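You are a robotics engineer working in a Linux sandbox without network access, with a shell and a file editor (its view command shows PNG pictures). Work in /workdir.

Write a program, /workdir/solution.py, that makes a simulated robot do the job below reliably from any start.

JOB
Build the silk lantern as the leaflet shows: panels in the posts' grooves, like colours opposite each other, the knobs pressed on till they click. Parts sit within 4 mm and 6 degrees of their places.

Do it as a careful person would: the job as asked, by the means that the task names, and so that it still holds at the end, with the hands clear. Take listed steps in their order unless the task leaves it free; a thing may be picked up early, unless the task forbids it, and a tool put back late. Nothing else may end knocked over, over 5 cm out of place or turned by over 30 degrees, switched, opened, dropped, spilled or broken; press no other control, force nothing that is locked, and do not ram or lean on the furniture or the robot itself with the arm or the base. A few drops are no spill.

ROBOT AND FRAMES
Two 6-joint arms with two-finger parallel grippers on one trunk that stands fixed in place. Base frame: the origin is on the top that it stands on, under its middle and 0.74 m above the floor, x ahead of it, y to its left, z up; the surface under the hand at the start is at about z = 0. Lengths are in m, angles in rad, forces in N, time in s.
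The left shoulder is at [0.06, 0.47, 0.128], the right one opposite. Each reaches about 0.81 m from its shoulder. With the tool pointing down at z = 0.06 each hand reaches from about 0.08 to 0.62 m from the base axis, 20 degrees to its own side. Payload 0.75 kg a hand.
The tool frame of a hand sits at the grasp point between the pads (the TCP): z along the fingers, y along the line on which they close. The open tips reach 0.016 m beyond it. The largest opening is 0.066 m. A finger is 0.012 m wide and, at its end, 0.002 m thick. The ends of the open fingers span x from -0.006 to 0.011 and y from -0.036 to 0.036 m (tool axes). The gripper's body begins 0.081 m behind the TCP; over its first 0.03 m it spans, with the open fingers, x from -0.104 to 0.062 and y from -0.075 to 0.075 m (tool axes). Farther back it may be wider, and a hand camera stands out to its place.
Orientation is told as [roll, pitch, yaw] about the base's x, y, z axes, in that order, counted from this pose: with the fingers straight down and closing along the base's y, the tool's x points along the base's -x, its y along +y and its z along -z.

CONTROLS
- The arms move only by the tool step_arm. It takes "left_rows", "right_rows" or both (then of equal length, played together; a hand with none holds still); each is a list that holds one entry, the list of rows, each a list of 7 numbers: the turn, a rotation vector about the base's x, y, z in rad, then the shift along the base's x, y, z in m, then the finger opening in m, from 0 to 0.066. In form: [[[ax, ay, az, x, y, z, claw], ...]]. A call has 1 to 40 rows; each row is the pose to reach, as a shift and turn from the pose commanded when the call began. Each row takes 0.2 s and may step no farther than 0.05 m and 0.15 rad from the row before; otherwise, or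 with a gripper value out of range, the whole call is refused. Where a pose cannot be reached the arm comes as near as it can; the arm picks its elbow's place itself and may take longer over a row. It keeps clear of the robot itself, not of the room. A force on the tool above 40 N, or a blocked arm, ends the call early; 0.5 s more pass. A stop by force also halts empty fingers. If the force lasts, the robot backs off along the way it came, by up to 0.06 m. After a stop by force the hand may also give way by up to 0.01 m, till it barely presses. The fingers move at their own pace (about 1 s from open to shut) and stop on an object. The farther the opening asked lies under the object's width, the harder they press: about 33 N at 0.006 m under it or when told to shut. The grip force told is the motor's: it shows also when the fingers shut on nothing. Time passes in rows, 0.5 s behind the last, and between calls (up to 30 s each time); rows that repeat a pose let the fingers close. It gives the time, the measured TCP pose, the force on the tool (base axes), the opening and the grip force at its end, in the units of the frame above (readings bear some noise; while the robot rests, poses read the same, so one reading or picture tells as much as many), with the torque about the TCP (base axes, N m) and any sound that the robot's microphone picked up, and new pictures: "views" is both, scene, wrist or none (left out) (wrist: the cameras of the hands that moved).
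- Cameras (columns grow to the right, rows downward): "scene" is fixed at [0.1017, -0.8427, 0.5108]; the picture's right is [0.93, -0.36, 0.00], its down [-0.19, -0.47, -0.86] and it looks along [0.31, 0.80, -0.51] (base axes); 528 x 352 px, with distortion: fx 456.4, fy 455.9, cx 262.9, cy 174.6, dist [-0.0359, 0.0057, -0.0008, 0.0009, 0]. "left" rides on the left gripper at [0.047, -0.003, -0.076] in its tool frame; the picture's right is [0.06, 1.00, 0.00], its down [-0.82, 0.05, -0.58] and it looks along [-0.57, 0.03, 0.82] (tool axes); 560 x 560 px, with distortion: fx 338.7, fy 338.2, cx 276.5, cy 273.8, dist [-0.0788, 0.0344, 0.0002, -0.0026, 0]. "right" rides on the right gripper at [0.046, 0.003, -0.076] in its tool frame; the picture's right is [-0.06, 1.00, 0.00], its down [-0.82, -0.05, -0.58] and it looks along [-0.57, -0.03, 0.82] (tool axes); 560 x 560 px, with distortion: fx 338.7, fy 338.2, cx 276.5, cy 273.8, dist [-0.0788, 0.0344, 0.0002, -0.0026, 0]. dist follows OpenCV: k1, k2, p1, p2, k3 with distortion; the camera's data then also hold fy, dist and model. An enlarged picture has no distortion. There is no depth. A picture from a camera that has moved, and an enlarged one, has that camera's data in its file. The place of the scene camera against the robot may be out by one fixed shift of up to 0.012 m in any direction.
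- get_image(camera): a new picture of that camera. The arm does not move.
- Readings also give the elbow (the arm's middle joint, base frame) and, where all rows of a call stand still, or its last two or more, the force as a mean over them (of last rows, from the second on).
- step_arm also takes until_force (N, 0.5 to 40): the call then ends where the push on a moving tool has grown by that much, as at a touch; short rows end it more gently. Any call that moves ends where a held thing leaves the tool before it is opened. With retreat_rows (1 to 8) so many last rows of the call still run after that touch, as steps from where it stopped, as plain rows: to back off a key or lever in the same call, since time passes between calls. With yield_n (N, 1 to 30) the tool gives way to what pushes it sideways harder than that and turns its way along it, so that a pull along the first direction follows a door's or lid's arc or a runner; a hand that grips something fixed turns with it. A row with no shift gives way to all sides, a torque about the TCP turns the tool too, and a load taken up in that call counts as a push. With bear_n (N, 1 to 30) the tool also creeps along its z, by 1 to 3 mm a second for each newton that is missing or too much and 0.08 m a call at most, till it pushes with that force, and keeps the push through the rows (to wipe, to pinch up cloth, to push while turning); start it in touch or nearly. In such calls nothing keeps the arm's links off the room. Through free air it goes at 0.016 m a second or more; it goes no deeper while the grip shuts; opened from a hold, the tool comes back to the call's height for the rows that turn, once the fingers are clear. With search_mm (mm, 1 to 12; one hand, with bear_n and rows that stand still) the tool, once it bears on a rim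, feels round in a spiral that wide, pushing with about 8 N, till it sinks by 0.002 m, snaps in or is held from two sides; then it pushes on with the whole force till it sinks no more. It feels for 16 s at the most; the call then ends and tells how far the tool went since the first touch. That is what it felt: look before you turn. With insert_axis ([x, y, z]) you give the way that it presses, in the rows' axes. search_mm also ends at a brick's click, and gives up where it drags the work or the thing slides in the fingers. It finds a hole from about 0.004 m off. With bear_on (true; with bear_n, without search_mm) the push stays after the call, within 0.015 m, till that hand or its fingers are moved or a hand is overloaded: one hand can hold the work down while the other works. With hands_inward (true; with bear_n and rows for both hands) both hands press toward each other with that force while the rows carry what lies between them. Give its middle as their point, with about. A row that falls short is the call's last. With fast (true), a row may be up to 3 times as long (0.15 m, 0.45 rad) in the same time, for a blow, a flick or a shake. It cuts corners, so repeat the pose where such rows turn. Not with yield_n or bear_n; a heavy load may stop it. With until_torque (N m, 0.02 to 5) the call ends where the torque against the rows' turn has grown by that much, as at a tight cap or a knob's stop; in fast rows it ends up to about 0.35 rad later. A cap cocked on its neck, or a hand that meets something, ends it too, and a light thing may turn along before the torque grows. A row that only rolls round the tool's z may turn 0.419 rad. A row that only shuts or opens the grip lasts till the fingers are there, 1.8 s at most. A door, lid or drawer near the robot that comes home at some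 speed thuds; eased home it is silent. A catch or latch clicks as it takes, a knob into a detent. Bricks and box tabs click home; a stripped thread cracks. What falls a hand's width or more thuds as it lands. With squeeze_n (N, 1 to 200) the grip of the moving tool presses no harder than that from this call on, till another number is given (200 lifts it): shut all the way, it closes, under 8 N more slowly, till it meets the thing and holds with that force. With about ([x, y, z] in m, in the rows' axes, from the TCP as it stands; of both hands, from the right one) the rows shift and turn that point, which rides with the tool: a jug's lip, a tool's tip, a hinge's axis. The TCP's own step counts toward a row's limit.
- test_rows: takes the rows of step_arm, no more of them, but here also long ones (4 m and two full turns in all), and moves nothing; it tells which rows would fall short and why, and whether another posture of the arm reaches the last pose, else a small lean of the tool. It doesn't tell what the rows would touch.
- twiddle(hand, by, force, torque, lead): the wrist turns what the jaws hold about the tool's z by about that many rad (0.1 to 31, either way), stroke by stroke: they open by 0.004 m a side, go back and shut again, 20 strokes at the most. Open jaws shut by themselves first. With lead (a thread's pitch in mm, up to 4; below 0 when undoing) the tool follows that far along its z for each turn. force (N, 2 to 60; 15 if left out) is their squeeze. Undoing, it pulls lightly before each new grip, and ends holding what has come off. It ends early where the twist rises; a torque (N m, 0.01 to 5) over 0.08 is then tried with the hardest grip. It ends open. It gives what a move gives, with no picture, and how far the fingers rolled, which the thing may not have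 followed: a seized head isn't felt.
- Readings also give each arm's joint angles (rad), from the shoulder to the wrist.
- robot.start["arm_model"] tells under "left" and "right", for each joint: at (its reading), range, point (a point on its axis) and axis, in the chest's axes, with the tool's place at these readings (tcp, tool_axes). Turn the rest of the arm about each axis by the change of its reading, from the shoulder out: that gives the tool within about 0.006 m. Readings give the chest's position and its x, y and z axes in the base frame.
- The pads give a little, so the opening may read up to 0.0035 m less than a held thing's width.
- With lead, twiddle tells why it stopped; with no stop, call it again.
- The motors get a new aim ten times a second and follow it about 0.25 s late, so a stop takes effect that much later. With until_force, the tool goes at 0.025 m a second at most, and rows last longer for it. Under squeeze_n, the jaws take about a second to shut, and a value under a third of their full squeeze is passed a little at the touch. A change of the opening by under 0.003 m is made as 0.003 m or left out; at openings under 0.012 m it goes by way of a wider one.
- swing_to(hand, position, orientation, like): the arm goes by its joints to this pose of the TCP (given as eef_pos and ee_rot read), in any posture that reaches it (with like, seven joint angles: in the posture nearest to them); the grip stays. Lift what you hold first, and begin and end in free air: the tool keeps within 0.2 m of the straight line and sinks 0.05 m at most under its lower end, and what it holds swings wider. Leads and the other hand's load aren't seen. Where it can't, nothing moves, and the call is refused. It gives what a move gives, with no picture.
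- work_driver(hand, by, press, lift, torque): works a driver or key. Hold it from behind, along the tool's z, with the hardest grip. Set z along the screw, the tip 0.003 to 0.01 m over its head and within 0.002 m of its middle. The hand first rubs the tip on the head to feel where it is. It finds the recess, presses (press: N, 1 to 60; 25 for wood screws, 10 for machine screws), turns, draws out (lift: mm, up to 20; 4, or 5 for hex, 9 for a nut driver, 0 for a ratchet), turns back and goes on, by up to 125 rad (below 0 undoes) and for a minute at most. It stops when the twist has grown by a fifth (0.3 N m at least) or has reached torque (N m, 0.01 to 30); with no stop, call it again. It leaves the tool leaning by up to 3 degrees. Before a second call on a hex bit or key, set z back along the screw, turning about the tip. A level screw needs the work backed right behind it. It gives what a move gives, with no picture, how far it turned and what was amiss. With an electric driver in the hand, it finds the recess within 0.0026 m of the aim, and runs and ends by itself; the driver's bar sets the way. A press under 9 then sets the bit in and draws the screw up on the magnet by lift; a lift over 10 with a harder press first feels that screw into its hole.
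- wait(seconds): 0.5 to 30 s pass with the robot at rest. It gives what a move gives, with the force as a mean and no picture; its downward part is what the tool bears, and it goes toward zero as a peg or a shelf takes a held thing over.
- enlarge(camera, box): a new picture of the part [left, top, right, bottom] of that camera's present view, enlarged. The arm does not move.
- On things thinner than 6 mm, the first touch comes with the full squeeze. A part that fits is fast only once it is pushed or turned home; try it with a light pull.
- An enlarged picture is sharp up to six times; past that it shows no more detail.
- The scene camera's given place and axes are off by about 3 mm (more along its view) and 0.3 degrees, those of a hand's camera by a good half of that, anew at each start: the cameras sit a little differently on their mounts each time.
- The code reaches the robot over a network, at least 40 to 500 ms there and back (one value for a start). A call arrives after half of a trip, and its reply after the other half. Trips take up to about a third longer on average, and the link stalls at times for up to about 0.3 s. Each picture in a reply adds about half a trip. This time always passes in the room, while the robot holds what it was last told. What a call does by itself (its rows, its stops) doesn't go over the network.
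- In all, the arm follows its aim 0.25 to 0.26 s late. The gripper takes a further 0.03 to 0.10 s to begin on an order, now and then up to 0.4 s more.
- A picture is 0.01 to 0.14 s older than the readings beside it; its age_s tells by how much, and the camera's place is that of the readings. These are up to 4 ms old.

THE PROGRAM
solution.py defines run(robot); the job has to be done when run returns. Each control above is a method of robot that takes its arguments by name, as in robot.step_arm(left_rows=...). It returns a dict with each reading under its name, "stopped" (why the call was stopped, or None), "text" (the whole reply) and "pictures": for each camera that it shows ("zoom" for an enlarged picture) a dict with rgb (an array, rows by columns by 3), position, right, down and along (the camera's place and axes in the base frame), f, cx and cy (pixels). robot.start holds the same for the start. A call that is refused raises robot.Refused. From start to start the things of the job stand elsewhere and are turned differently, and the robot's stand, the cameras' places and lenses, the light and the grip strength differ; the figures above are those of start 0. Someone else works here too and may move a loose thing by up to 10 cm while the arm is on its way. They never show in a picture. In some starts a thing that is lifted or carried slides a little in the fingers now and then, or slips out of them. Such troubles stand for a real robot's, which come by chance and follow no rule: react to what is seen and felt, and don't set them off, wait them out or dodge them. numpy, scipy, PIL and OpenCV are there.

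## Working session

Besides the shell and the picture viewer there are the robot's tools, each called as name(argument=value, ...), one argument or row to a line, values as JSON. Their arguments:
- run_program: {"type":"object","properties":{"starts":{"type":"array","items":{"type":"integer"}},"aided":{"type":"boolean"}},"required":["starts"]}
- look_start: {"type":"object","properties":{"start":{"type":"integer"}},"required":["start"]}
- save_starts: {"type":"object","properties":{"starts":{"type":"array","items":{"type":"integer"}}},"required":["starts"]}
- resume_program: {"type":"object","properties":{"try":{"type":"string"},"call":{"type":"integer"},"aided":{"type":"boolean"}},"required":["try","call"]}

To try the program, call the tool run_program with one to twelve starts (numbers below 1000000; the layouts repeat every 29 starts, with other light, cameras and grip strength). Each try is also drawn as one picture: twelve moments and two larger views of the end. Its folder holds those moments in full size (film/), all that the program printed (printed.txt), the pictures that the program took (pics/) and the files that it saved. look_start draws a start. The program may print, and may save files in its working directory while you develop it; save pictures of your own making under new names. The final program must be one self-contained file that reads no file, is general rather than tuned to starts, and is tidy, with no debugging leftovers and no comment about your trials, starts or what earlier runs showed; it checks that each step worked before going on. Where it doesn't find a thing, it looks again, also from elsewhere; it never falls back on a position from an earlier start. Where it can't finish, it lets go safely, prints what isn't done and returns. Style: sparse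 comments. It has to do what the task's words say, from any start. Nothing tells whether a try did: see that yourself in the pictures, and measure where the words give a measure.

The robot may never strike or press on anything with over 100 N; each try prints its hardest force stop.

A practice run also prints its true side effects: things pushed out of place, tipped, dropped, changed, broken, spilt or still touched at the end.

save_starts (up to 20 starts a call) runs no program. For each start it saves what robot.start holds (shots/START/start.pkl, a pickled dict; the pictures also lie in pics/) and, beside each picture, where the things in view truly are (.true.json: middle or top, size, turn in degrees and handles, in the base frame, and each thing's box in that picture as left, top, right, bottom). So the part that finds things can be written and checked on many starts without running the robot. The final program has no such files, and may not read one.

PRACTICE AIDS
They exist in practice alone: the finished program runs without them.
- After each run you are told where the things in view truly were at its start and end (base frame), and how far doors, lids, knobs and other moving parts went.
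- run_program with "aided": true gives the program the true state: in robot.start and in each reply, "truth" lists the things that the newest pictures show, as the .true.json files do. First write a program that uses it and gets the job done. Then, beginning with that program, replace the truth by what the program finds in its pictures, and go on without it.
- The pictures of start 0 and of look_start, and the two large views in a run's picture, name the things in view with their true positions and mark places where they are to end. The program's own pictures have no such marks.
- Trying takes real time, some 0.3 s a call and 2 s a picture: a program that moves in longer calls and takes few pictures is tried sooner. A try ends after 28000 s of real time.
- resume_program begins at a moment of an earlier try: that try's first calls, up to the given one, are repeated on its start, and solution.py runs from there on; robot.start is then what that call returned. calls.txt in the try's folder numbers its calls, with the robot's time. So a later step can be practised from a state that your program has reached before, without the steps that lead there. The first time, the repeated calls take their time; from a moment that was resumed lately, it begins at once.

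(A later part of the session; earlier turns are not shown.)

```bash
cd /workdir && wc -l src/*.py && cat src/p1_core.py
```

```text
   357 src/p1_core.py
   561 src/p2_vision.py
   332 src/p3_arm.py
   287 src/p4_scene.py
   204 src/p5_grasps.py
   463 src/p6_job.py
  2204 total
"""Builds the silk lantern: candle, posts, panels, frame, knobs.

Every part is tracked by fitting its model to the edges in the hand cameras' pictures. The same
filter learns how far the arms are from their readings. Each part is steered home by sight.
"""
import contextlib
import itertools

import cv2
import numpy as np
from scipy.ndimage import median_filter
from scipy.spatial import ConvexHull
from scipy.spatial.transform import Rotation

MM = 0.001
DEG = np.pi / 180
X, Y, Z = np.eye(3)
TOOL_DOWN = np.diag([-1.0, 1.0, -1.0])
RNG = np.random.default_rng(0)


class Trouble(Exception):
    """A step did not work."""


class Astray(Trouble):
    """A thing is not where it was thought to be."""

    def __init__(self, thing, how='is not in its place'):
        super().__init__('the %s %s' % (thing.name, how))
        self.thing = thing


# ---------------------------------------------------------------- poses

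def rot_x(a):
    c, s = np.cos(a), np.sin(a)
    return np.array([[1.0, 0, 0], [0, c, -s], [0, s, c]])


def rot_y(a):
    c, s = np.cos(a), np.sin(a)
    return np.array([[c, 0, s], [0, 1.0, 0], [-s, 0, c]])


def rot_z(a):
    c, s = np.cos(a), np.sin(a)
    return np.array([[c, -s, 0], [s, c, 0], [0, 0, 1.0]])


def rot_of(vector):
    return cv2.Rodrigues(np.array(vector, float))[0]


def turn_of(R):
    return Rotation.from_matrix(R[:3, :3]).as_rotvec()


def pose(p=(0, 0, 0), R=None):
    T = np.eye(4)
    T[:3, 3] = p
    if R is not None:
        T[:3, :3] = R
    return T


def inv(T):
    return pose(-T[:3, 3] @ T[:3, :3], T[:3, :3].T)


def apply(T, points):
    return np.asarray(points, float) @ T[:3, :3].T + T[:3, 3]


def shifted(T, by):
    return pose(T[:3, 3] + by, T[:3, :3])


def skew(v):
    return np.array([[0, -v[2], v[1]], [v[2], 0, -v[0]], [-v[1], v[0], 0]])


def adjoint(T):
    A = np.zeros((6, 6))
    A[:3, :3] = A[3:, 3:] = T[:3, :3]
    A[3:, :3] = skew(T[:3, 3]) @ T[:3, :3]
    return A


def norm(v):
    return np.linalg.norm(v, axis=-1)


def unit(v):
    v = np.asarray(v, float)
    return v / (norm(v)[..., None] + 1e-12)


def yaw_of(T):
    return np.arctan2(T[1, 0], T[0, 0])


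def tilt_of(T):
    return np.arccos(np.clip(T[2, 2], -1, 1))


def blend(A, B, t):
    return pose(A[:3, 3] + t * (B[:3, 3] - A[:3, 3]), rot_of(t * turn_of(B[:3, :3] @ A[:3, :3].T)) @ A[:3, :3])


def spread(turn_deg, shift_mm):
    return np.r_[np.broadcast_to(turn_deg, 3) * DEG, np.broadcast_to(shift_mm, 3) * MM]


# ---------------------------------------------------------------- kinematics

class Chain:
    """A six-joint arm with a spherical wrist; all links point up at zero."""

    def __init__(self, start, side):
        model = start['arm_model'][side]
        points = np.array(model['point'])
        self.shoulder = points[1] + np.round(start['chest position'], 3)
        self.upper, self.fore = norm(points[3] - points[1]), norm(points[5] - points[3])
        self.hand = round(norm(model['tcp'] - points[5]), 3)
        outward = np.cross(model['axis'][1], Z) @ (points[3] - points[1])
        self.bend = np.arctan2(outward, points[3, 2] - points[1, 2]) - model['at'][1]
        self.low, self.high = np.array(model['range'])[[0, 1, 3, 4, 5, 6]].T.copy()
        self.low[2] = self.bend + 0.26
        self.low[4] = 0.22

    def links(self, q):
        """The tool's pose, the joints' axes and a point on each."""
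        A = rot_z(q[0])
        B = A @ rot_y(q[1] + q[2])
        C = B @ rot_z(q[3])
        R = C @ rot_y(q[4]) @ rot_z(q[5])
        lean = q[1] + self.bend
        elbow = self.shoulder + self.upper * (A[:, 0] * np.sin(lean) + Z * np.cos(lean))
        wrist = elbow + self.fore * B[:, 2]
        axes = np.array([Z, A[:, 1], A[:, 1], B[:, 2], C[:, 1], R[:, 2]])
        points = np.array([self.shoulder, self.shoulder, elbow, wrist, wrist, wrist])
        return pose(wrist + self.hand * R[:, 2], R), axes, points

    def forward(self, q):
        return self.links(q)[0]

    def solve(self, T, margin=None):
        """Joint angles for a tool pose; with a margin, None unless they are that far inside their ranges."""
        w = T[:3, 3] - self.hand * T[:3, 2] - self.shoulder
        c = (w @ w - self.upper ** 2 - self.fore ** 2) / (2 * self.upper * self.fore)
        b = np.arccos(np.clip(c, -1, 1))
        lean = np.arctan2(np.hypot(w[0], w[1]), w[2]) - np.arctan2(self.fore * np.sin(b), self.upper + self.fore * np.cos(b))
        waist = np.arctan2(w[1], w[0])
        M = (rot_z(waist) @ rot_y(lean + b)).T @ T[:3, :3]
        q = np.array([waist, lean - self.bend, b + self.bend, np.arctan2(M[1, 2], M[0, 2]),
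                      np.arccos(np.clip(M[2, 2], -1, 1)), np.arctan2(M[2, 1], -M[2, 0])])
        return q if margin is None or self.room(q) >= margin else None

    def room(self, q):
        return min((q - self.low).min(), (self.high - q).min())


# ---------------------------------------------------------------- shapes

TABLE, WOOD, BRASS, WAX, FLAME, PINK, TEAL, BLACK, PINE, SILK = range(10)
SIDES = 12
PITCH = 54 * MM
CORNERS = [np.array([sx * PITCH, sy * PITCH, 0]) for sx, sy in ((-1, -1), (1, -1), (1, 1), (-1, 1))]
BASE_TOP = 30 * MM
SOCKET_FLOOR = 8 * MM
POST_WOOD = 137 * MM
POST_TIP = 159 * MM
PANEL_W, PANEL_H = 96 * MM, 114 * MM
FRAME_H = 12 * MM
STAND_FLOOR = 8 * MM
STAND_TOP = 28 * MM


class Shape:
    """Convex solids, plus the edges and round outlines that show in a picture. Given in mm."""

    def __init__(self):
        self.planes, self.stuff, self.cloud, self.edges, self.rounds = [], [], [], [], []

    def solid(self, points, stuff):
        points = np.array(points, float) * MM
        planes = np.unique(ConvexHull(points).equations.round(7), axis=0)
        self.planes.append(np.resize(planes, (SIDES + 2, 4)))
        self.stuff.append(stuff)
        self.cloud.append(points)
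        on = np.abs(points @ planes[:, :3].T + planes[:, 3]) < 1e-5
        for i, j in itertools.combinations(range(len(points)), 2):
            if (on[i] & on[j]).sum() >= 2:
                count = min(12, int(norm(points[i] - points[j]) / 0.012))
                self.cloud.append(np.linspace(points[i], points[j], count + 2)[1:-1])

    def edge(self, a, b, slack=0.15, dark=(0, 0, 0), border=False):
        """dark points to the darker side; a border counts only where two materials meet."""
        self.edges.append(np.r_[np.array(a) * MM, np.array(b) * MM, dark, slack * MM, border, 1])

    def loop(self, points, slack=0.15, hole=False, border=False):
        points = np.array(points, float)
        for a, b in zip(points, np.roll(points, -1, 0)):
            self.edge(a, b, slack, unit(points.mean(0) - (a + b) / 2) * hole, border)
            self.edges[-1][-1] = max(1, len(points) / 4) if hole else 1

    def box(self, low, high, stuff, edges=True):
        points = np.array(list(itertools.product(*zip(low, high))), float)
        self.solid(points, stuff)
        for a, b in itertools.combinations(points, 2):
            if edges and (a != b).sum() == 1:
                self.edge(a, b)

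    def turned(self, profile, stuff, slack=0.15, solid=None):
        self.rounds.append((np.concatenate([ring(r, z, 40) for r, z in profile]) * MM, slack * MM))
        r, low, high = solid or (max(r for r, _ in profile), profile[0][1], profile[-1][1])
        self.solid(np.r_[ring(r, low, SIDES), ring(r, high, SIDES)], stuff)

    def done(self):
        self.planes, self.stuff = np.array(self.planes), np.array(self.stuff)
        self.edges = np.array(self.edges).reshape(-1, 12)
        self.cloud = np.concatenate(self.cloud)
        self.middle = (self.cloud.min(0) + self.cloud.max(0)) / 2
        self.radius = norm(self.cloud - self.middle).max()
        return self

    def distance(self, points):
        out = points @ self.planes[..., :3].reshape(-1, 3).T + self.planes[..., 3].ravel()
        return out.reshape(*points.shape[:-1], len(self.planes), -1).max(-1).min(-1)


def compound(parts):
    """One shape made of (shape, pose) parts."""
    s = Shape()
    for shape, T in parts:
        s.planes += list(shape.planes @ inv(T))
        s.stuff += list(shape.stuff)
        s.cloud.append(apply(T, shape.cloud))
        e = shape.edges
        s.edges += list(np.c_[apply(T, e[:, :3]), apply(T, e[:, 3:6]), e[:, 6:9] @ T[:3, :3].T, e[:, 9:]])
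        s.rounds += [(apply(T, points), slack) for points, slack in shape.rounds]
    return s.done()


def ring(r, z, n, at=(0, 0)):
    a = np.arange(n) * 2 * np.pi / n
    return np.c_[at[0] + r * np.cos(a), at[1] + r * np.sin(a), np.full(n, z)]


def square(half, z, at=(0, 0)):
    return np.array([[at[0] + sx * half, at[1] + sy * half, z] for sx, sy in ((-1, -1), (1, -1), (1, 1), (-1, 1))])


def base_shape():
    s = Shape()
    s.box((-78, -78, 0), (78, 78, 30), WOOD)
    for c in CORNERS:
        s.loop(square(10.6, 29.6, c / MM), 0.4, hole=True)
    s.loop(ring(19.8, 29.6, 16), 0.5, hole=True)
    return s.done()


def groove_edges(s, R):
    def at(*p):
        return R @ p
    for y in (-3.2, 3.2):
        s.edge(at(10, y, 137), at(5, y, 137), 0.1)
        s.edge(at(10, y, 137), at(10, y, 20), 0.15, dark=at(0, -np.sign(y), 0))
    s.edge(at(5, -3.2, 137), at(5, 3.2, 137), 0.1)


def post_shape(grooves=(0, 1)):
    """The grooves face +x and +y."""
    s = Shape()
    s.box((-10, -10, 0), (10, 10, 137), WOOD, edges=False)
    s.loop(square(10, 0), hole=-1)
    for k in range(4):
        R = rot_z(k * np.pi / 2)
        s.edge(R @ (10, 10, 0), R @ (10, 10, 137))
        for y in (-1, 1):
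            s.edge(R @ (10, 10 * y, 137), R @ (10, 3.2 * y, 137), 0.1)
        if k in grooves:
            groove_edges(s, R)
    s.turned([(3.5, 137), (3.5, 155), (1.2, 159)], BRASS, 0.1, solid=(3.5, 137, 157))
    return s.done()


def panel_shape(colour):
    s = Shape()
    for low, high in (((-48, 0), (-39, 114)), ((39, 0), (48, 114)), ((-39, 0), (39, 9)), ((-39, 105), (39, 114))):
        s.box((low[0], -2.5, low[1]), (high[0], 2.5, high[1]), WOOD, edges=False)
    s.box((-39, -0.5, 9), (39, 0.5, 105), colour, edges=False)
    outline = [(-48, 0), (48, 0), (48, 114), (-48, 114)]
    for x, z in outline:
        s.edge((x, -2.5, z), (x, 2.5, z), 0.1)
    for y in (-1, 1):
        s.loop([(x, 2.5 * y, z) for x, z in outline])
        for depth in (2.5, 0.5):
            s.loop([(x, depth * y, z) for x, z in ((-39, 9), (39, 9), (39, 105), (-39, 105))], 0.25, border=True)
    return s.done()


def frame_shape():
    s = Shape()
    for k in range(4):
        s.solid(np.array(list(itertools.product((-68, 68), (40, 68), (0, 12)))) @ rot_z(k * np.pi / 2), WOOD)
    for half in (40, 68):
        s.loop(square(half, 0), 0.2)
        s.loop(square(half, 12))
    for a, b in zip(square(68, 0), square(68, 12)):
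        s.edge(a, b)
    for c in CORNERS:
        s.loop(ring(4.2, 12, 8, c / MM), 0.2, hole=True)
    return s.done()


def candle_shape():
    s = Shape()
    s.turned([(19, 0), (19, 45)], WAX, 0.2)
    s.loop(ring(19, 45, 24), 0.2)
    s.turned([(1.5, 45), (4.3, 52), (3.5, 57), (0.6, 65)], FLAME, 0.4, solid=(3.5, 45, 61))
    return s.done()


def knob_shape():
    s = Shape()
    s.turned([(8.3, 0), (8.3, 12)], BRASS, 0.2)
    s.turned([(8.6, 12), (10.6, 15), (11, 18.5), (9.8, 22), (6, 24.3), (1, 25)], BRASS, 0.25, solid=(10, 13.5, 23))
    return s.done()


def plain_shape(low, high, stuff, edges=False):
    s = Shape()
    s.box(low, high, stuff, edges)
    return s.done()


def finger_shape(sign):
    """The inner face of the tip lies at y = 0."""
    def slab(z, x0, x1, inner, outer):
        return [(x, y * sign, z) for x in (x0, x1) for y in (inner, outer)]
    s = Shape()
    s.solid(slab(16, -2.5, 7.5, 0, 2) + slab(-50, -20.7, 16, 4.9, 42), BLACK)
    s.solid(slab(-50, -20.7, 16, 4.9, 42) + slab(-81, -24, 22, 7, 42), BLACK)
    s.edge((7.5, 0, 16), (-2.5, 0, 16), 0.3)
    s.edge((-2.5, 0, 16), (-15.3, 3.4 * sign, -30.3), 0.3)
    s.edge((7.5, 2 * sign, 16), (10, 14 * sign, -3.8), 0.5)
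    return s.done()


def palm_shape():
    s = Shape()
    for low, high in (((-45, -75, -125), (62, 75, -81)), ((-112, -30, -160), (-45, 30, -85)),
                      ((28, -22, -81), (64, 22, -66)), ((-42, -45, -235), (42, 45, -125))):
        s.box(low, high, BLACK, edges=False)
    return s.done()
```

```bash
cd /workdir && cat src/p2_vision.py
```

```text
# ---------------------------------------------------------------- the estimate

class Node:
    """A frame whose pose in its parent is being estimated."""

    def __init__(self, world, name, parent, T, sigma=(), shape=None):
        self.name, self.parent, self.T, self.shape = name, parent, T, shape
        self.part = world.grow(sigma)
        world.nodes.append(self)

    def local(self):
        return self.T

    def pose(self):
        return self.local() if self.parent is None else self.parent.pose() @ self.local()

    def own_twists(self):
        return adjoint(self.pose())

    def twists(self, size):
        J = np.zeros((6, size)) if self.parent is None else self.parent.twists(size)
        if self.part.stop > self.part.start:
            J[:, self.part] = self.own_twists()
        return J

    def nudge(self, d):
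        self.T = self.T @ pose(d[3:], rot_of(d[:3]))

    def level(self):
        """A frame with upright z at the middle of the shape, as a pose in this node."""
        return pose(self.shape.middle, self.pose()[:3, :3].T)

    def within(self, other):
        return self is other or (self.parent is not None and self.parent.within(other))


class ToolNode(Node):
    """The true tool: joint offsets, sag under gravity and loose play on top of the readings."""

    OFFSET = np.array([1.2, 1.0, 1.0, 2.6, 2.0, 2.4]) * DEG
    SAG = np.array([0.8, 0.8, 0.8, 1.0]) * DEG
    PLAY = np.array([0.06, 0.05, 0.06, 0.12, 0.12, 0.12]) * DEG

    def __init__(self, world, name, parent, chain, q):
        super().__init__(world, name, parent, np.zeros(16), np.r_[self.OFFSET, self.SAG, self.PLAY])
        self.chain, self.q = chain, q

    def loads(self, q):
        """The weight that joints 1 to 4 bear, about 1 at most."""
        T, axes, points = self.chain.links(q)
        masses = np.array([(points[1] + points[2]) / 2, (points[2] + points[3]) / 2, points[3] + 0.09 * T[:3, 2]])
        arms = masses[None] - points[1:5, None]
        moments = axes[1:5, None, 1] * arms[..., 0] - axes[1:5, None, 0] * arms[..., 1]
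        return (moments * [[0.8, 1.0, 1.2], [0, 2.2, 2.6], [0, 0, 11], [0, 0, 11]]).sum(1)

    def terms(self, q):
        return np.c_[np.eye(6), np.eye(6)[:, 1:5] * self.loads(q), np.eye(6)]

    def true_joints(self, q):
        return q + self.terms(q) @ self.T

    def local(self):
        return self.chain.forward(self.true_joints(self.q))

    def own_twists(self):
        _, axes, points = self.chain.links(self.true_joints(self.q))
        return adjoint(self.parent.pose()) @ np.r_[axes.T, np.cross(points, axes).T] @ self.terms(self.q)

    def nudge(self, d):
        self.T = self.T + d

    def pose_at(self, q):
        return self.parent.pose() @ self.chain.forward(self.true_joints(q))

    def joints_for(self, T, margin=None):
        """The readings at which the tool truly has this pose."""
        true = self.chain.solve(inv(self.parent.pose()) @ T)
        q = true - self.terms(true) @ self.T
        q = true - self.terms(q) @ self.T
        fits = margin is None or (self.chain.room(q) >= margin and true[2] > self.chain.bend + 0.1)
        return q if fits else None


class World:
    def __init__(self):
        self.nodes, self.P, self.keep_out = [], np.zeros((0, 0)), {}

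    def grow(self, sigma):
        n = len(self.P)
        self.P = np.pad(self.P, (0, len(sigma)))
        self.P[n:, n:] = np.diag(np.square(sigma))
        return slice(n, len(self.P))

    def place(self, node, parent, T, sigma):
        """Starts afresh with a node at the pose T in this parent."""
        node.parent, node.T = parent, T
        self.P[node.part] = self.P[:, node.part] = 0
        self.P[node.part, node.part] = np.diag(np.square(sigma))

    def doubt(self, node, sigma, about=None):
        """Widens a node's uncertainty; about is the frame of sigma, as a pose in the node."""
        A = np.eye(6) if about is None else adjoint(about)
        self.P[node.part, node.part] += A @ np.diag(np.square(sigma)) @ A.T

    def joints_moved(self, tool, q):
        keep = np.exp(-(np.abs(q - tool.q) / 0.08 + norm(q - tool.q) / 0.3) ** 2)
        play = slice(tool.part.stop - 6, tool.part.stop)
        self.P[play] *= keep[:, None]
        self.P[:, play] *= keep
        self.P[play, play] += np.diag((1 - keep ** 2) * tool.PLAY ** 2)
        tool.T = np.r_[tool.T[:-6], tool.T[-6:] * keep]
        tool.q = q

    def nudge(self, d):
        for node in self.nodes:
            if d[node.part].any():
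                node.nudge(d[node.part])

    def update(self, H, miss, sigma):
        gain = np.linalg.solve(H @ self.P @ H.T + np.diag(np.square(sigma)), H @ self.P).T
        self.nudge(gain @ miss)
        self.P = self.P - gain @ H @ self.P

    def snapshot(self):
        return self.P.copy(), [(node, node.parent, node.T, node.shape) for node in self.nodes]

    def restore(self, saved):
        self.P[:len(saved[0]), :len(saved[0])] = saved[0]
        for node, node.parent, node.T, node.shape in saved[1]:
            pass

    def relative(self, node, to):
        """How the state moves a node as seen from another, in that one's axes."""
        return adjoint(inv(to.pose())) @ (node.twists(len(self.P)) - to.twists(len(self.P)))

    def bodies(self):
        return [node for node in self.nodes if node.shape is not None]


# ---------------------------------------------------------------- pictures

# Lightness, redness and yellowness of log colours, against the table top.
TONE = np.array([[1 / 3, 1 / 3, 1 / 3], [2.5, -2.5, 0], [0, 1.5, -1.5]])
LOOKS = np.array([[0, 0, 0], [-0.65, 0.2, -0.1], [-0.5, 0.3, 1.0], [0.15, -0.2, -0.17], [-0.2, 0.5, 0.7],
                  [-0.35, 0.76, -0.48], [-0.55, -1.25, -0.28], [-1.2, -0.28, -0.3], [0, 0, 0], [-0.4, 0, -0.4]])


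def above(value, limit, soft):
    return np.clip((value - limit) / (2 * soft) + 0.5, 0, 1)


def likeness(tones, stuff):
    light, red, yellow = np.moveaxis(tones, -1, 0)
    rosy = red - yellow
    if stuff in (TABLE, PINE):
        return above(0.13, np.abs(rosy), 0.04) * above(yellow, -0.1, 0.04) * above(0.3, yellow, 0.1)
    if stuff == WOOD:
        return above(rosy, 0.12, 0.05) * above(0.75, rosy, 0.1) * above(-0.03, light, 0.05)
    if stuff in (BRASS, FLAME):
        return above(yellow, 0.35, 0.15) * above(0.1, rosy, 0.1) * above(red, -0.5, 0.1)
    if stuff == WAX:
        return above(-0.09, yellow, 0.04) * above(light, -0.3, 0.15) * above(0.16, np.abs(rosy), 0.05)
    if stuff == SILK:
        return np.maximum(likeness(tones, PINK), likeness(tones, TEAL))
    if stuff == PINK:
        return above(rosy, 0.75, 0.15) * above(-0.1, yellow, 0.1)
    if stuff == TEAL:
        return above(-0.6, red, 0.15) * above(0.1, yellow, 0.1)
    return above(-0.5, light, 0.15) * above(0.14, rosy, 0.05) * above(-0.12, yellow, 0.05)


class View:
    def __init__(self, picture, camera):
        self.camera, self.rgb = camera, np.ascontiguousarray(picture['rgb'])
        self.image = self.rgb.astype(np.float32) + 10
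        self.f = np.array([picture['f'], picture.get('fy', picture['f'])], float)
        self.c = np.array([picture['cx'], picture['cy']], float)
        self.k = np.array(picture.get('dist', np.zeros(5)), float)
        self.size = np.array(self.rgb.shape[1::-1])
        self.slopes, self.maps = {}, {}
        self.q = camera.parent.q
        self.tones = np.log(self.image) @ TONE.T.astype(np.float32)

    def pose(self):
        return self.camera.parent.pose_at(self.q) @ self.camera.T

    def hide(self, hidden):
        """Leaves out of searches the pixels where these bodies show."""
        numbers = [number for number, body in enumerate(self.bodies) if body in hidden]
        self.open = cv2.resize(np.float32(~np.isin(self.who, numbers)), tuple(self.size))

    def balance(self, world):
        """Notes which body should show where, and takes the table's colour as zero."""
        grid = np.stack(np.meshgrid(*(np.arange(2, n, 4) for n in self.size)), -1)
        rays, self.bodies, T = self.rays(grid.reshape(-1, 2)), world.bodies(), self.pose()
        depth, who, _ = cast(self.bodies, T, rays, -1.5 * MM)
        self.who = who.reshape(grid.shape[:2])
        self.hide([b for b in self.bodies if b.shape.stuff[0] == BLACK or b.within(self.camera.parent)])
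        x, y, _ = apply(T, rays * depth[:, None]).T
        tones = self.tones[2::4, 2::4].reshape(-1, 3)[(who < 0) & (x > 0.1) & (x < 0.52) & (np.abs(y + 0.17) < 0.38)]
        known = self.camera.table
        if len(known) >= 3:
            tones = tones[norm(tones[:, 1:] - np.median(known, 0)[1:]) < 0.15]
        if len(tones) > 400:
            middle = np.median(tones, 0)
            middle = np.median(tones[np.argsort(norm(tones - middle))[:len(tones) * 2 // 3]], 0)
            known.append(middle)
        self.tones = self.tones - np.float32(known[-1] if known else np.median(self.tones, (0, 1)))
        return self

    def map(self, stuff):
        if stuff not in self.maps:
            self.maps[stuff] = likeness(cv2.GaussianBlur(self.tones, (0, 0), 0.8), stuff).astype(np.float32)
        return self.maps[stuff]

    def distort(self, xy):
        x, y, k = xy[..., 0], xy[..., 1], self.k
        r2 = x * x + y * y
        g = 1 + k[0] * r2 + k[1] * r2 * r2
        return np.stack([x * g + 2 * k[2] * x * y + k[3] * (r2 + 2 * x * x),
                         y * g + k[2] * (r2 + 2 * y * y) + 2 * k[3] * x * y], -1)

    def pixels(self, points):
        """From points in the camera's axes."""
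        return self.distort(np.clip(points[..., :2] / np.maximum(points[..., 2:], 1e-3), -3, 3)) * self.f + self.c

    def rays(self, pixels):
        xy = seen = (np.asarray(pixels, float) - self.c) / self.f
        for _ in range(5):
            xy = xy + seen - self.distort(xy)
        return np.concatenate([xy, np.ones_like(xy[..., :1])], -1)

    def inside(self, pixels, margin=4):
        return ((pixels >= margin) & (pixels <= self.size - 1 - margin)).all(-1)

    def slope(self, blur):
        if blur not in self.slopes:
            tones = cv2.GaussianBlur(self.tones, (0, 0), blur)
            self.slopes[blur] = [cv2.Sobel(tones, cv2.CV_32F, *d, scale=blur * 2.5 / 8) for d in ((1, 0), (0, 1))]
        return self.slopes[blur]


def pick_up(image, pixels):
    pixels = pixels.astype(np.float32)
    return cv2.remap(image, pixels[..., 0], pixels[..., 1], cv2.INTER_LINEAR, borderMode=cv2.BORDER_REPLICATE)


def cast(bodies, camera_pose, rays, shrink=0.0):
    """Depth, body number and material that each ray meets first; the table's number is -1."""
    down = -(rays @ camera_pose[2, :3])
    depth = np.where(down > 1e-3, (camera_pose[2, 3] + 2 * MM) / np.maximum(down, 1e-3), 9.0)
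    who, stuff = np.full(len(rays), -1), np.full(len(rays), TABLE)
    along = unit(rays)
    for number, body in enumerate(bodies):
        T, shape = inv(body.pose()) @ camera_pose, body.shape
        middle = (shape.middle - T[:3, 3]) @ T[:3, :3]
        near = np.flatnonzero(middle @ middle - np.maximum(along @ middle, 0) ** 2 < shape.radius ** 2)
        if not len(near):
            continue
        out = shape.planes[..., :3] @ T[:3, 3] + shape.planes[..., 3] + shrink
        rate = (rays[near] @ T[:3, :3].T @ shape.planes[..., :3].reshape(-1, 3).T).reshape(-1, *out.shape) + 1e-12
        t = -out / rate
        enter, leave = np.where(rate < 0, t, -9).max(2), np.where(rate > 0, t, 9).min(2)
        enter = np.where((enter < leave) & (enter > 0.02), enter, 9)
        hit = enter.min(1) < depth[near]
        depth[near[hit]], who[near[hit]] = enter.min(1)[hit], number
        stuff[near[hit]] = shape.stuff[enter.argmin(1)[hit]]
    return depth, who, stuff


def segments(shape, T):
    """The shape's edges and outlines for a pose T in the camera, with a group number for each."""
    rows, groups = [shape.edges], [np.arange(len(shape.edges))]
    for points, slack in shape.rounds:
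        seen = apply(T, points)
        if seen[:, 2].min() > 0.01:
            hull = points[cv2.convexHull((seen[:, :2] / seen[:, 2:]).astype(np.float32), returnPoints=False)[:, 0]]
            rows.append(np.c_[hull, np.roll(hull, -1, 0), np.tile([0, 0, 0, slack, 0, 1], (len(hull), 1))])
            run = (np.roll(hull, -1, 0) - hull) @ T[:2, :3].T
            groups.append(sum(map(len, groups)) + ((np.arctan2(run[:, 1], run[:, 0]) + np.pi) // 1.6).astype(int))
    return np.concatenate(rows), np.concatenate(groups)


class Marks:
    """Points on the edges of one body that a view should show."""

    def __init__(self, world, view, body, gap=5.0, clear=3.0):
        self.view, self.body = view, body
        camera = view.camera.pose()
        T = inv(camera) @ body.pose()
        rows, groups = segments(body.shape, T)
        a, b = apply(T, rows[:, :3]), apply(T, rows[:, 3:6])
        length = np.minimum(norm(view.pixels(a) - view.pixels(b)), 2000) / gap
        ends = np.cumsum(length)
        at = np.arange(0.5, ends[-1] if len(ends) else 0)
        e = np.searchsorted(ends, at)
        t = 1 - (ends[e] - at) / length[e]
        za, zb = np.maximum(a[e, 2], 0.01), np.maximum(b[e, 2], 0.01)
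        t = t * za / (t * za + (1 - t) * zb)
        rows, groups = rows[e], groups[e]
        points = rows[:, :3] + t[:, None] * (rows[:, 3:6] - rows[:, :3])
        seen = apply(T, points)
        pixels = view.pixels(seen)
        keep = view.inside(pixels, 5) & (seen[:, 2] > 0.02)
        rows, groups, points, seen, pixels = (v[keep] for v in (rows, groups, points, seen, pixels))
        along = unit(view.pixels(seen + 0.1 * MM * unit(rows[:, 3:6] - rows[:, :3]) @ T[:3, :3].T) - pixels)
        normal = along[:, ::-1] * (-1, 1)

        bodies = world.bodies()
        me = bodies.index(body)
        depth = seen[:, 2]
        free = cast(bodies, camera, seen / depth[:, None], 0.25 * MM)[0] > depth - 1.2 * MM
        sides = np.concatenate([pixels - clear * normal, pixels + clear * normal])
        far, who, stuff = (v.reshape(2, -1) for v in cast(bodies, camera, view.rays(sides)))
        free &= ~((who != me) & (far < depth - 3 * MM)).any(0) & (who == me).any(0)
        free &= (rows[:, 10] == 0) | ((who == me).all(0) & (stuff[0] != stuff[1]))
        expect = LOOKS[stuff[1]] - LOOKS[stuff[0]]
        darker = ((view.pixels(seen + 0.1 * MM * rows[:, 6:9] @ T[:3, :3].T) - pixels) * normal).sum(1)
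        hinted = (stuff[0] == stuff[1]) & rows[:, 6:9].any(1)
        expect[hinted] = np.outer(-np.sign(darker[hinted]), X)
        self.points, self.normal, self.groups = points[free], normal[free], groups[free]
        self.expect, self.slack = unit(expect[free]), (rows[:, 9] * view.f[0] / depth)[free]
        self.doubt = np.where(hinted[free], 0, np.where(self.expect.any(1), 0.2, 1))
        self.share = np.bincount(self.groups)[self.groups] * rows[free, 11] if free.any() else np.zeros(0)

    def __len__(self):
        return len(self.points)

    def project(self):
        """Pixels, and how they move with a twist of the body in the camera's axes."""
        p = apply(inv(self.view.camera.pose()) @ self.body.pose(), self.points)
        x, y, w = p[:, 0] / p[:, 2], p[:, 1] / p[:, 2], 1 / p[:, 2]
        J = np.array([[-x * y, 1 + x * x, -y, w, 0 * w, -x * w], [-1 - y * y, x * y, x, 0 * w, w, -y * w]])
        return self.view.pixels(p), J.transpose(2, 0, 1) * self.view.f[0]

    def strength(self, step, chosen=slice(None)):
        """step holds the change of tone across each mark, marks first."""
        return np.maximum((step * self.expect[chosen, None]).sum(-1), self.doubt[chosen, None] * norm(step))

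    def measure(self, reach):
        """Finds the edges that cross each mark's normal within reach (px)."""
        self.origin = self.project()[0]
        steps = np.arange(-reach - 2, reach + 3)
        line = self.origin[:, None] + steps[:, None] * self.normal[:, None]
        along = self.normal[:, None, ::-1] * (1, -1)
        colours = sum(pick_up(self.view.image, line + o * along) for o in (-2, -0.7, 0.7, 2)) / 4
        level = cv2.GaussianBlur(colours, (9, 1), 2)
        g = self.strength(((colours[:, 2:] - colours[:, :-2]) / level[:, 1:-1]) @ TONE.T)
        before, peak, after = g[:, :-2], g[:, 1:-1], g[:, 2:]
        top = (peak >= before) & (peak > after) & self.view.inside(line[:, 2:-2], 2)
        self.offsets = steps[2:-2] + np.where(top, 0.5 * (before - after) / np.minimum(before - 2 * peak + after, -1e-6), 0)
        self.weights = top * peak ** 3 / (peak ** 3 + 0.11 ** 3) * (0.6 + 0.4 * np.tanh(2 * peak))

    def match(self, width):
        """Each mark's miss and its weight, at this tolerance (px)."""
        pixels, J = self.project()
        miss = self.offsets - ((pixels - self.origin) * self.normal).sum(1)[:, None]
        w = self.weights * np.exp(-0.5 * miss ** 2 / (width ** 2 + self.slack ** 2)[:, None])
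        total = w.sum(1)
        self.quality = w.max(1)
        return (w * miss).sum(1) / (total + 1e-9), total / (total + 0.15), np.einsum('ni,nij->nj', self.normal, J)

    def information(self, width):
        miss, weight, J = self.match(width)
        weight = weight / (0.4 ** 2 + 0.5 * self.share * (0.15 ** 2 + self.slack ** 2))
        return J.T @ (J * weight[:, None]), J.T @ (weight * miss)

    def search(self, cover, rounds=5, count=900):
        """The twist, drawn from the covariance cover, that lays the marks best on the picture's edges."""
        chosen = RNG.choice(len(self), 130, p=self.share ** -0.5 / np.sum(self.share ** -0.5))
        pixels, J = (v[chosen] for v in self.project())
        values, vectors = np.linalg.eigh(cover)
        root = vectors * np.sqrt(np.maximum(values, 0))
        J = J @ root
        scale, axes = np.linalg.eigh(np.einsum('nij,nik->jk', J, J) / len(J))
        scale = np.sqrt(np.maximum(scale, 1e-6))
        normal = self.normal[chosen, None]
        z = RNG.normal(size=(3 * count, 6)) * np.where(scale > 1.5, 1.3, 0)
        z[0] = 0
        for blur in np.array([5.0, 3.0, 3.0, 1.6, 1.6])[-rounds:]:
            at = pixels[:, None] + (J @ axes @ z.T).transpose(0, 2, 1)
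            gx, gy = (pick_up(s, at) for s in self.view.slope(blur))
            across, lengthwise = gx * normal[..., :1] + gy * normal[..., 1:], gx * normal[..., 1:] - gy * normal[..., :1]
            g = np.maximum(self.strength(across, chosen) - 0.7 * norm(lengthwise), 0)
            score = (g / (g + 0.25)).mean(0) - 0.004 * (z ** 2).sum(1)
            best = z[np.argsort(-score)[:count // 20]]
            z = np.repeat(best, 20, 0)
            z[1:] += RNG.normal(size=(len(z) - 1, 6)) * np.minimum(0.5 * blur / scale, 0.6)
        return root @ axes @ best[0]


def fit(world, views, bodies):
    """Fits the bodies to the views. Gives, for each, the share of its marks that lie on edges and their number."""
    size = len(world.P)
    moved, eye = np.zeros(size), np.eye(size)

    def settle(marks, widths, P, moved):
        for width in widths:
            H, g = np.zeros((size, size)), np.zeros(size)
            for m in marks:
                A = world.relative(m.body, m.view.camera)
                h, pull = m.information(width)
                H += A.T @ h @ A
                g += A.T @ pull
            d = np.linalg.solve(eye + P @ H, P @ g - moved)
            world.nudge(d)
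            moved = moved + d
        P = np.linalg.solve(eye + P @ H, P)
        return (P + P.T) / 2, moved

    P = world.P
    for view, body in itertools.product(views, bodies):
        m = Marks(world, view, body)
        if len(m) < 8:
            continue
        A = world.relative(body, view.camera)
        cover, J = A @ P @ A.T, m.project()[1]
        doubt = np.sqrt(np.einsum('nij,jk,nik->', J, cover, J) / len(m))
        d = np.zeros(size)
        if doubt > 2.5:
            d = P @ A.T @ np.linalg.solve(cover + 1e-14 * np.eye(6), m.search(cover, 5 if doubt > 8 else 4))
            world.nudge(d)
            m = Marks(world, view, body)
        if len(m):
            m.measure(8)
            P, d = settle([m], (2.2, 1.6, 1.2, 1.0), P, d)
        moved += d
    marks = [m for m in (Marks(world, view, body) for view in views for body in bodies) if len(m)]
    for m in marks:
        m.measure(5)
    if marks:
        world.P, _ = settle(marks, (1.2, 0.9, 0.7, 0.7), world.P, moved)
    found = {}
    for body in bodies:
        mine = [m for m in marks if m.body is body]
        for m in mine:
            m.match(1.0)
        quality = np.concatenate([m.quality for m in mine] + [[]])
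        found[body] = (float((quality > 0.25).mean()) if len(quality) else 0.0, len(quality))
    return found


def bar_end(view, panel, corner, free):
    """How far a corner of a held panel lies from its place: (the way across the line of sight, how far, how clearly).

    The panel shows edge-on, as an even strip that stops at a free corner. A joint lies 9 mm inside each top corner.
    """
    T = inv(view.pose()) @ panel.pose()
    ray, outward = corner - inv(T)[:3, 3], np.sign(corner[0]) * X
    way = unit(np.cross(Y, ray))
    way *= np.sign(way @ outward)
    s, y = np.arange(-160, 161) * MM / 8, np.arange(-32, 33) * MM / 8
    pixels = view.pixels(apply(T, corner + s[:, None, None] * way + y[:, None] * Y))
    tones = cv2.GaussianBlur(pick_up(view.tones, pixels), (0, 0), 1.5)
    across = norm(np.gradient(cv2.blur(tones, (7, 1)), axis=0)[:, [24, 32, 40]]).min(1)
    along = norm(np.gradient(cv2.blur(tones, (1, 7)), axis=1))
    sides = np.minimum(along[:, 6:18].max(1), along[:, 47:59].max(1))
    middle = median_filter(tones[:, 24:41].mean(1), (25, 1))
    step = np.pad(norm(middle[14:] - middle[:-14]), 7)

    def level(values, at, span=1):
        return np.interp(s + at, s, cv2.blur(values / (values + 0.012), (1, span))[:, 0])

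    def most(values, span):
        return cv2.dilate(values, np.ones((span, 1)))[:, 0]

    if not free:
        across = cv2.GaussianBlur(across, (1, 0), 0, sigmaY=3)[:, 0]
    score = level(across, 0) - 0.5 * (s / 0.02) ** 2
    score += 0.4 * step / (step + 0.2)
    if corner[2]:
        joint = ray - 9 * MM * outward
        joint = joint @ way * norm(ray) / (joint @ unit(ray))
        score += 0.8 * level(most(across, 7), joint) - 0.6 * level(most(across, max(1, int(-8 * joint / MM) - 20)), joint / 2)
    if free:
        score += 0.7 * (level(sides, -2.2 * MM, 24) - level(sides, 2.2 * MM, 24))
        score -= np.interp(s - 8 * MM, s, np.clip(most(step, 101) * 2 - 0.4, 0, 1))
    score[(across < np.maximum(most(across, 7), 0.002)) | ~view.inside(pixels[:, 32], 12)] = -1
    return way, s[score.argmax()], score.max()


def colour_match(world, view, body):
    """The share of the body's expected pixels that have its colours, and how many pixels those are."""
    T = view.pose()
    seen = apply(inv(T) @ body.pose(), body.shape.cloud)
    if seen[:, 2].max() < 0.02:
        return 0.0, 0
    pixels = view.pixels(seen[seen[:, 2] > 0.01])
    low, high = np.clip([pixels.min(0), pixels.max(0)], 0, view.size - 1)
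    pixels, bodies = RNG.uniform(low, high, (1200, 2)), world.bodies()
    _, who, stuff = cast(bodies, T, view.rays(pixels), 0.5 * MM)
    mine = who == bodies.index(body)
    total = sum(pick_up(view.map(s), pixels[None, mine & (stuff == s)]).sum() for s in set(stuff[mine]))
    return total / max(mine.sum(), 1), int(mine.mean() * np.prod(high - low))


# ---------------------------------------------------------------- finding things on the table

CELL = 2.5 * MM


def pattern(parts, heights, only=None):
    """Level cuts through (shape, pose) parts: where the chief material is (+) and just is not (-)."""
    reach = int((max(norm(apply(T, shape.cloud)[:, :2]).max() for shape, T in parts) + 0.022) / CELL)
    grid = np.stack(np.meshgrid(*[np.arange(-reach, reach + 1) * CELL] * 2), -1)
    cuts = []
    for z in heights:
        points = np.concatenate([grid, np.full((*grid.shape[:2], 1), z)], -1)
        gap = np.concatenate([(apply(inv(T), points) @ shape.planes[..., :3].transpose(0, 2, 1)[:, None]
                               + shape.planes[:, None, None, :, 3]).max(-1) for shape, T in parts])
        stuffs = np.concatenate([shape.stuff for shape, _ in parts])
        gap = {s: gap[stuffs == s].min(0) for s in set(stuffs) if only in (None, s)}
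        areas = {s: g < (-1.5 * MM if g.min() < -4 * MM else 1.3 * MM) for s, g in gap.items()}
        stuff, inner = max(areas.items(), key=lambda item: item[1].sum())
        away = cv2.distanceTransform((~inner).astype(np.uint8), cv2.DIST_L2, 5) * CELL
        outer = (away > 7 * MM) & (away < 18 * MM)
        cuts.append((stuff, z, (inner / inner.sum() - outer / outer.sum()).astype(np.float32)))
    return cuts


class Plan:
    """The views laid over each other on level planes."""

    def __init__(self, views, low=(0.0, -0.66), high=(0.76, 0.32)):
        self.views, self.cuts = views, {}
        self.grid = np.stack(np.meshgrid(*(np.arange(a, b, CELL) for a, b in zip(low, high))), -1).astype(np.float32)
        self.barred = self.grid[..., 1] > 0.25

    def level(self, z):
        return np.concatenate([self.grid, np.full_like(self.grid[..., :1], z)], -1)

    def bar(self, shape, T):
        self.barred |= shape.distance(apply(inv(T), self.level(5 * MM))) < 0

    def cut(self, stuff, z):
        if (stuff, z) not in self.cuts:
            total, count = 0, 0
            for view in self.views:
                seen = apply(inv(view.pose()), self.level(z))
                pixels = view.pixels(seen)
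                weight = view.inside(pixels, 2) * (seen[..., 2] > 0.05) * pick_up(view.open, pixels)
                total, count = total + weight * pick_up(view.map(stuff), pixels), count + weight
            self.cuts[stuff, z] = (total / np.maximum(count + 0.3 * (len(self.views) > 1), 1)).astype(np.float32)
        return self.cuts[stuff, z]

    def search(self, cuts, yaws=(0.0,), count=6, apart=0.025):
        """The best places for a pattern, as (score, pose)."""
        scores = np.zeros((len(yaws), *self.grid.shape[:2]), np.float32)
        for stuff, z, kernel in cuts:
            for score, yaw in zip(scores, yaws):
                turn = cv2.getRotationMatrix2D((len(kernel) // 2,) * 2, -yaw / DEG, 1)
                score += cv2.filter2D(self.cut(stuff, z), -1, cv2.warpAffine(kernel, turn, kernel.shape),
                                      borderType=cv2.BORDER_CONSTANT) / len(cuts)
        best, found = np.where(self.barred, -9, scores.max(0)), []
        for _ in range(count):
            i, j = np.unravel_index(best.argmax(), best.shape)
            found.append((float(best[i, j]), pose(np.r_[self.grid[i, j], 0], rot_z(yaws[scores[:, i, j].argmax()]))))
            best[norm(self.grid - self.grid[i, j]) < apart] = -9
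        return found
```

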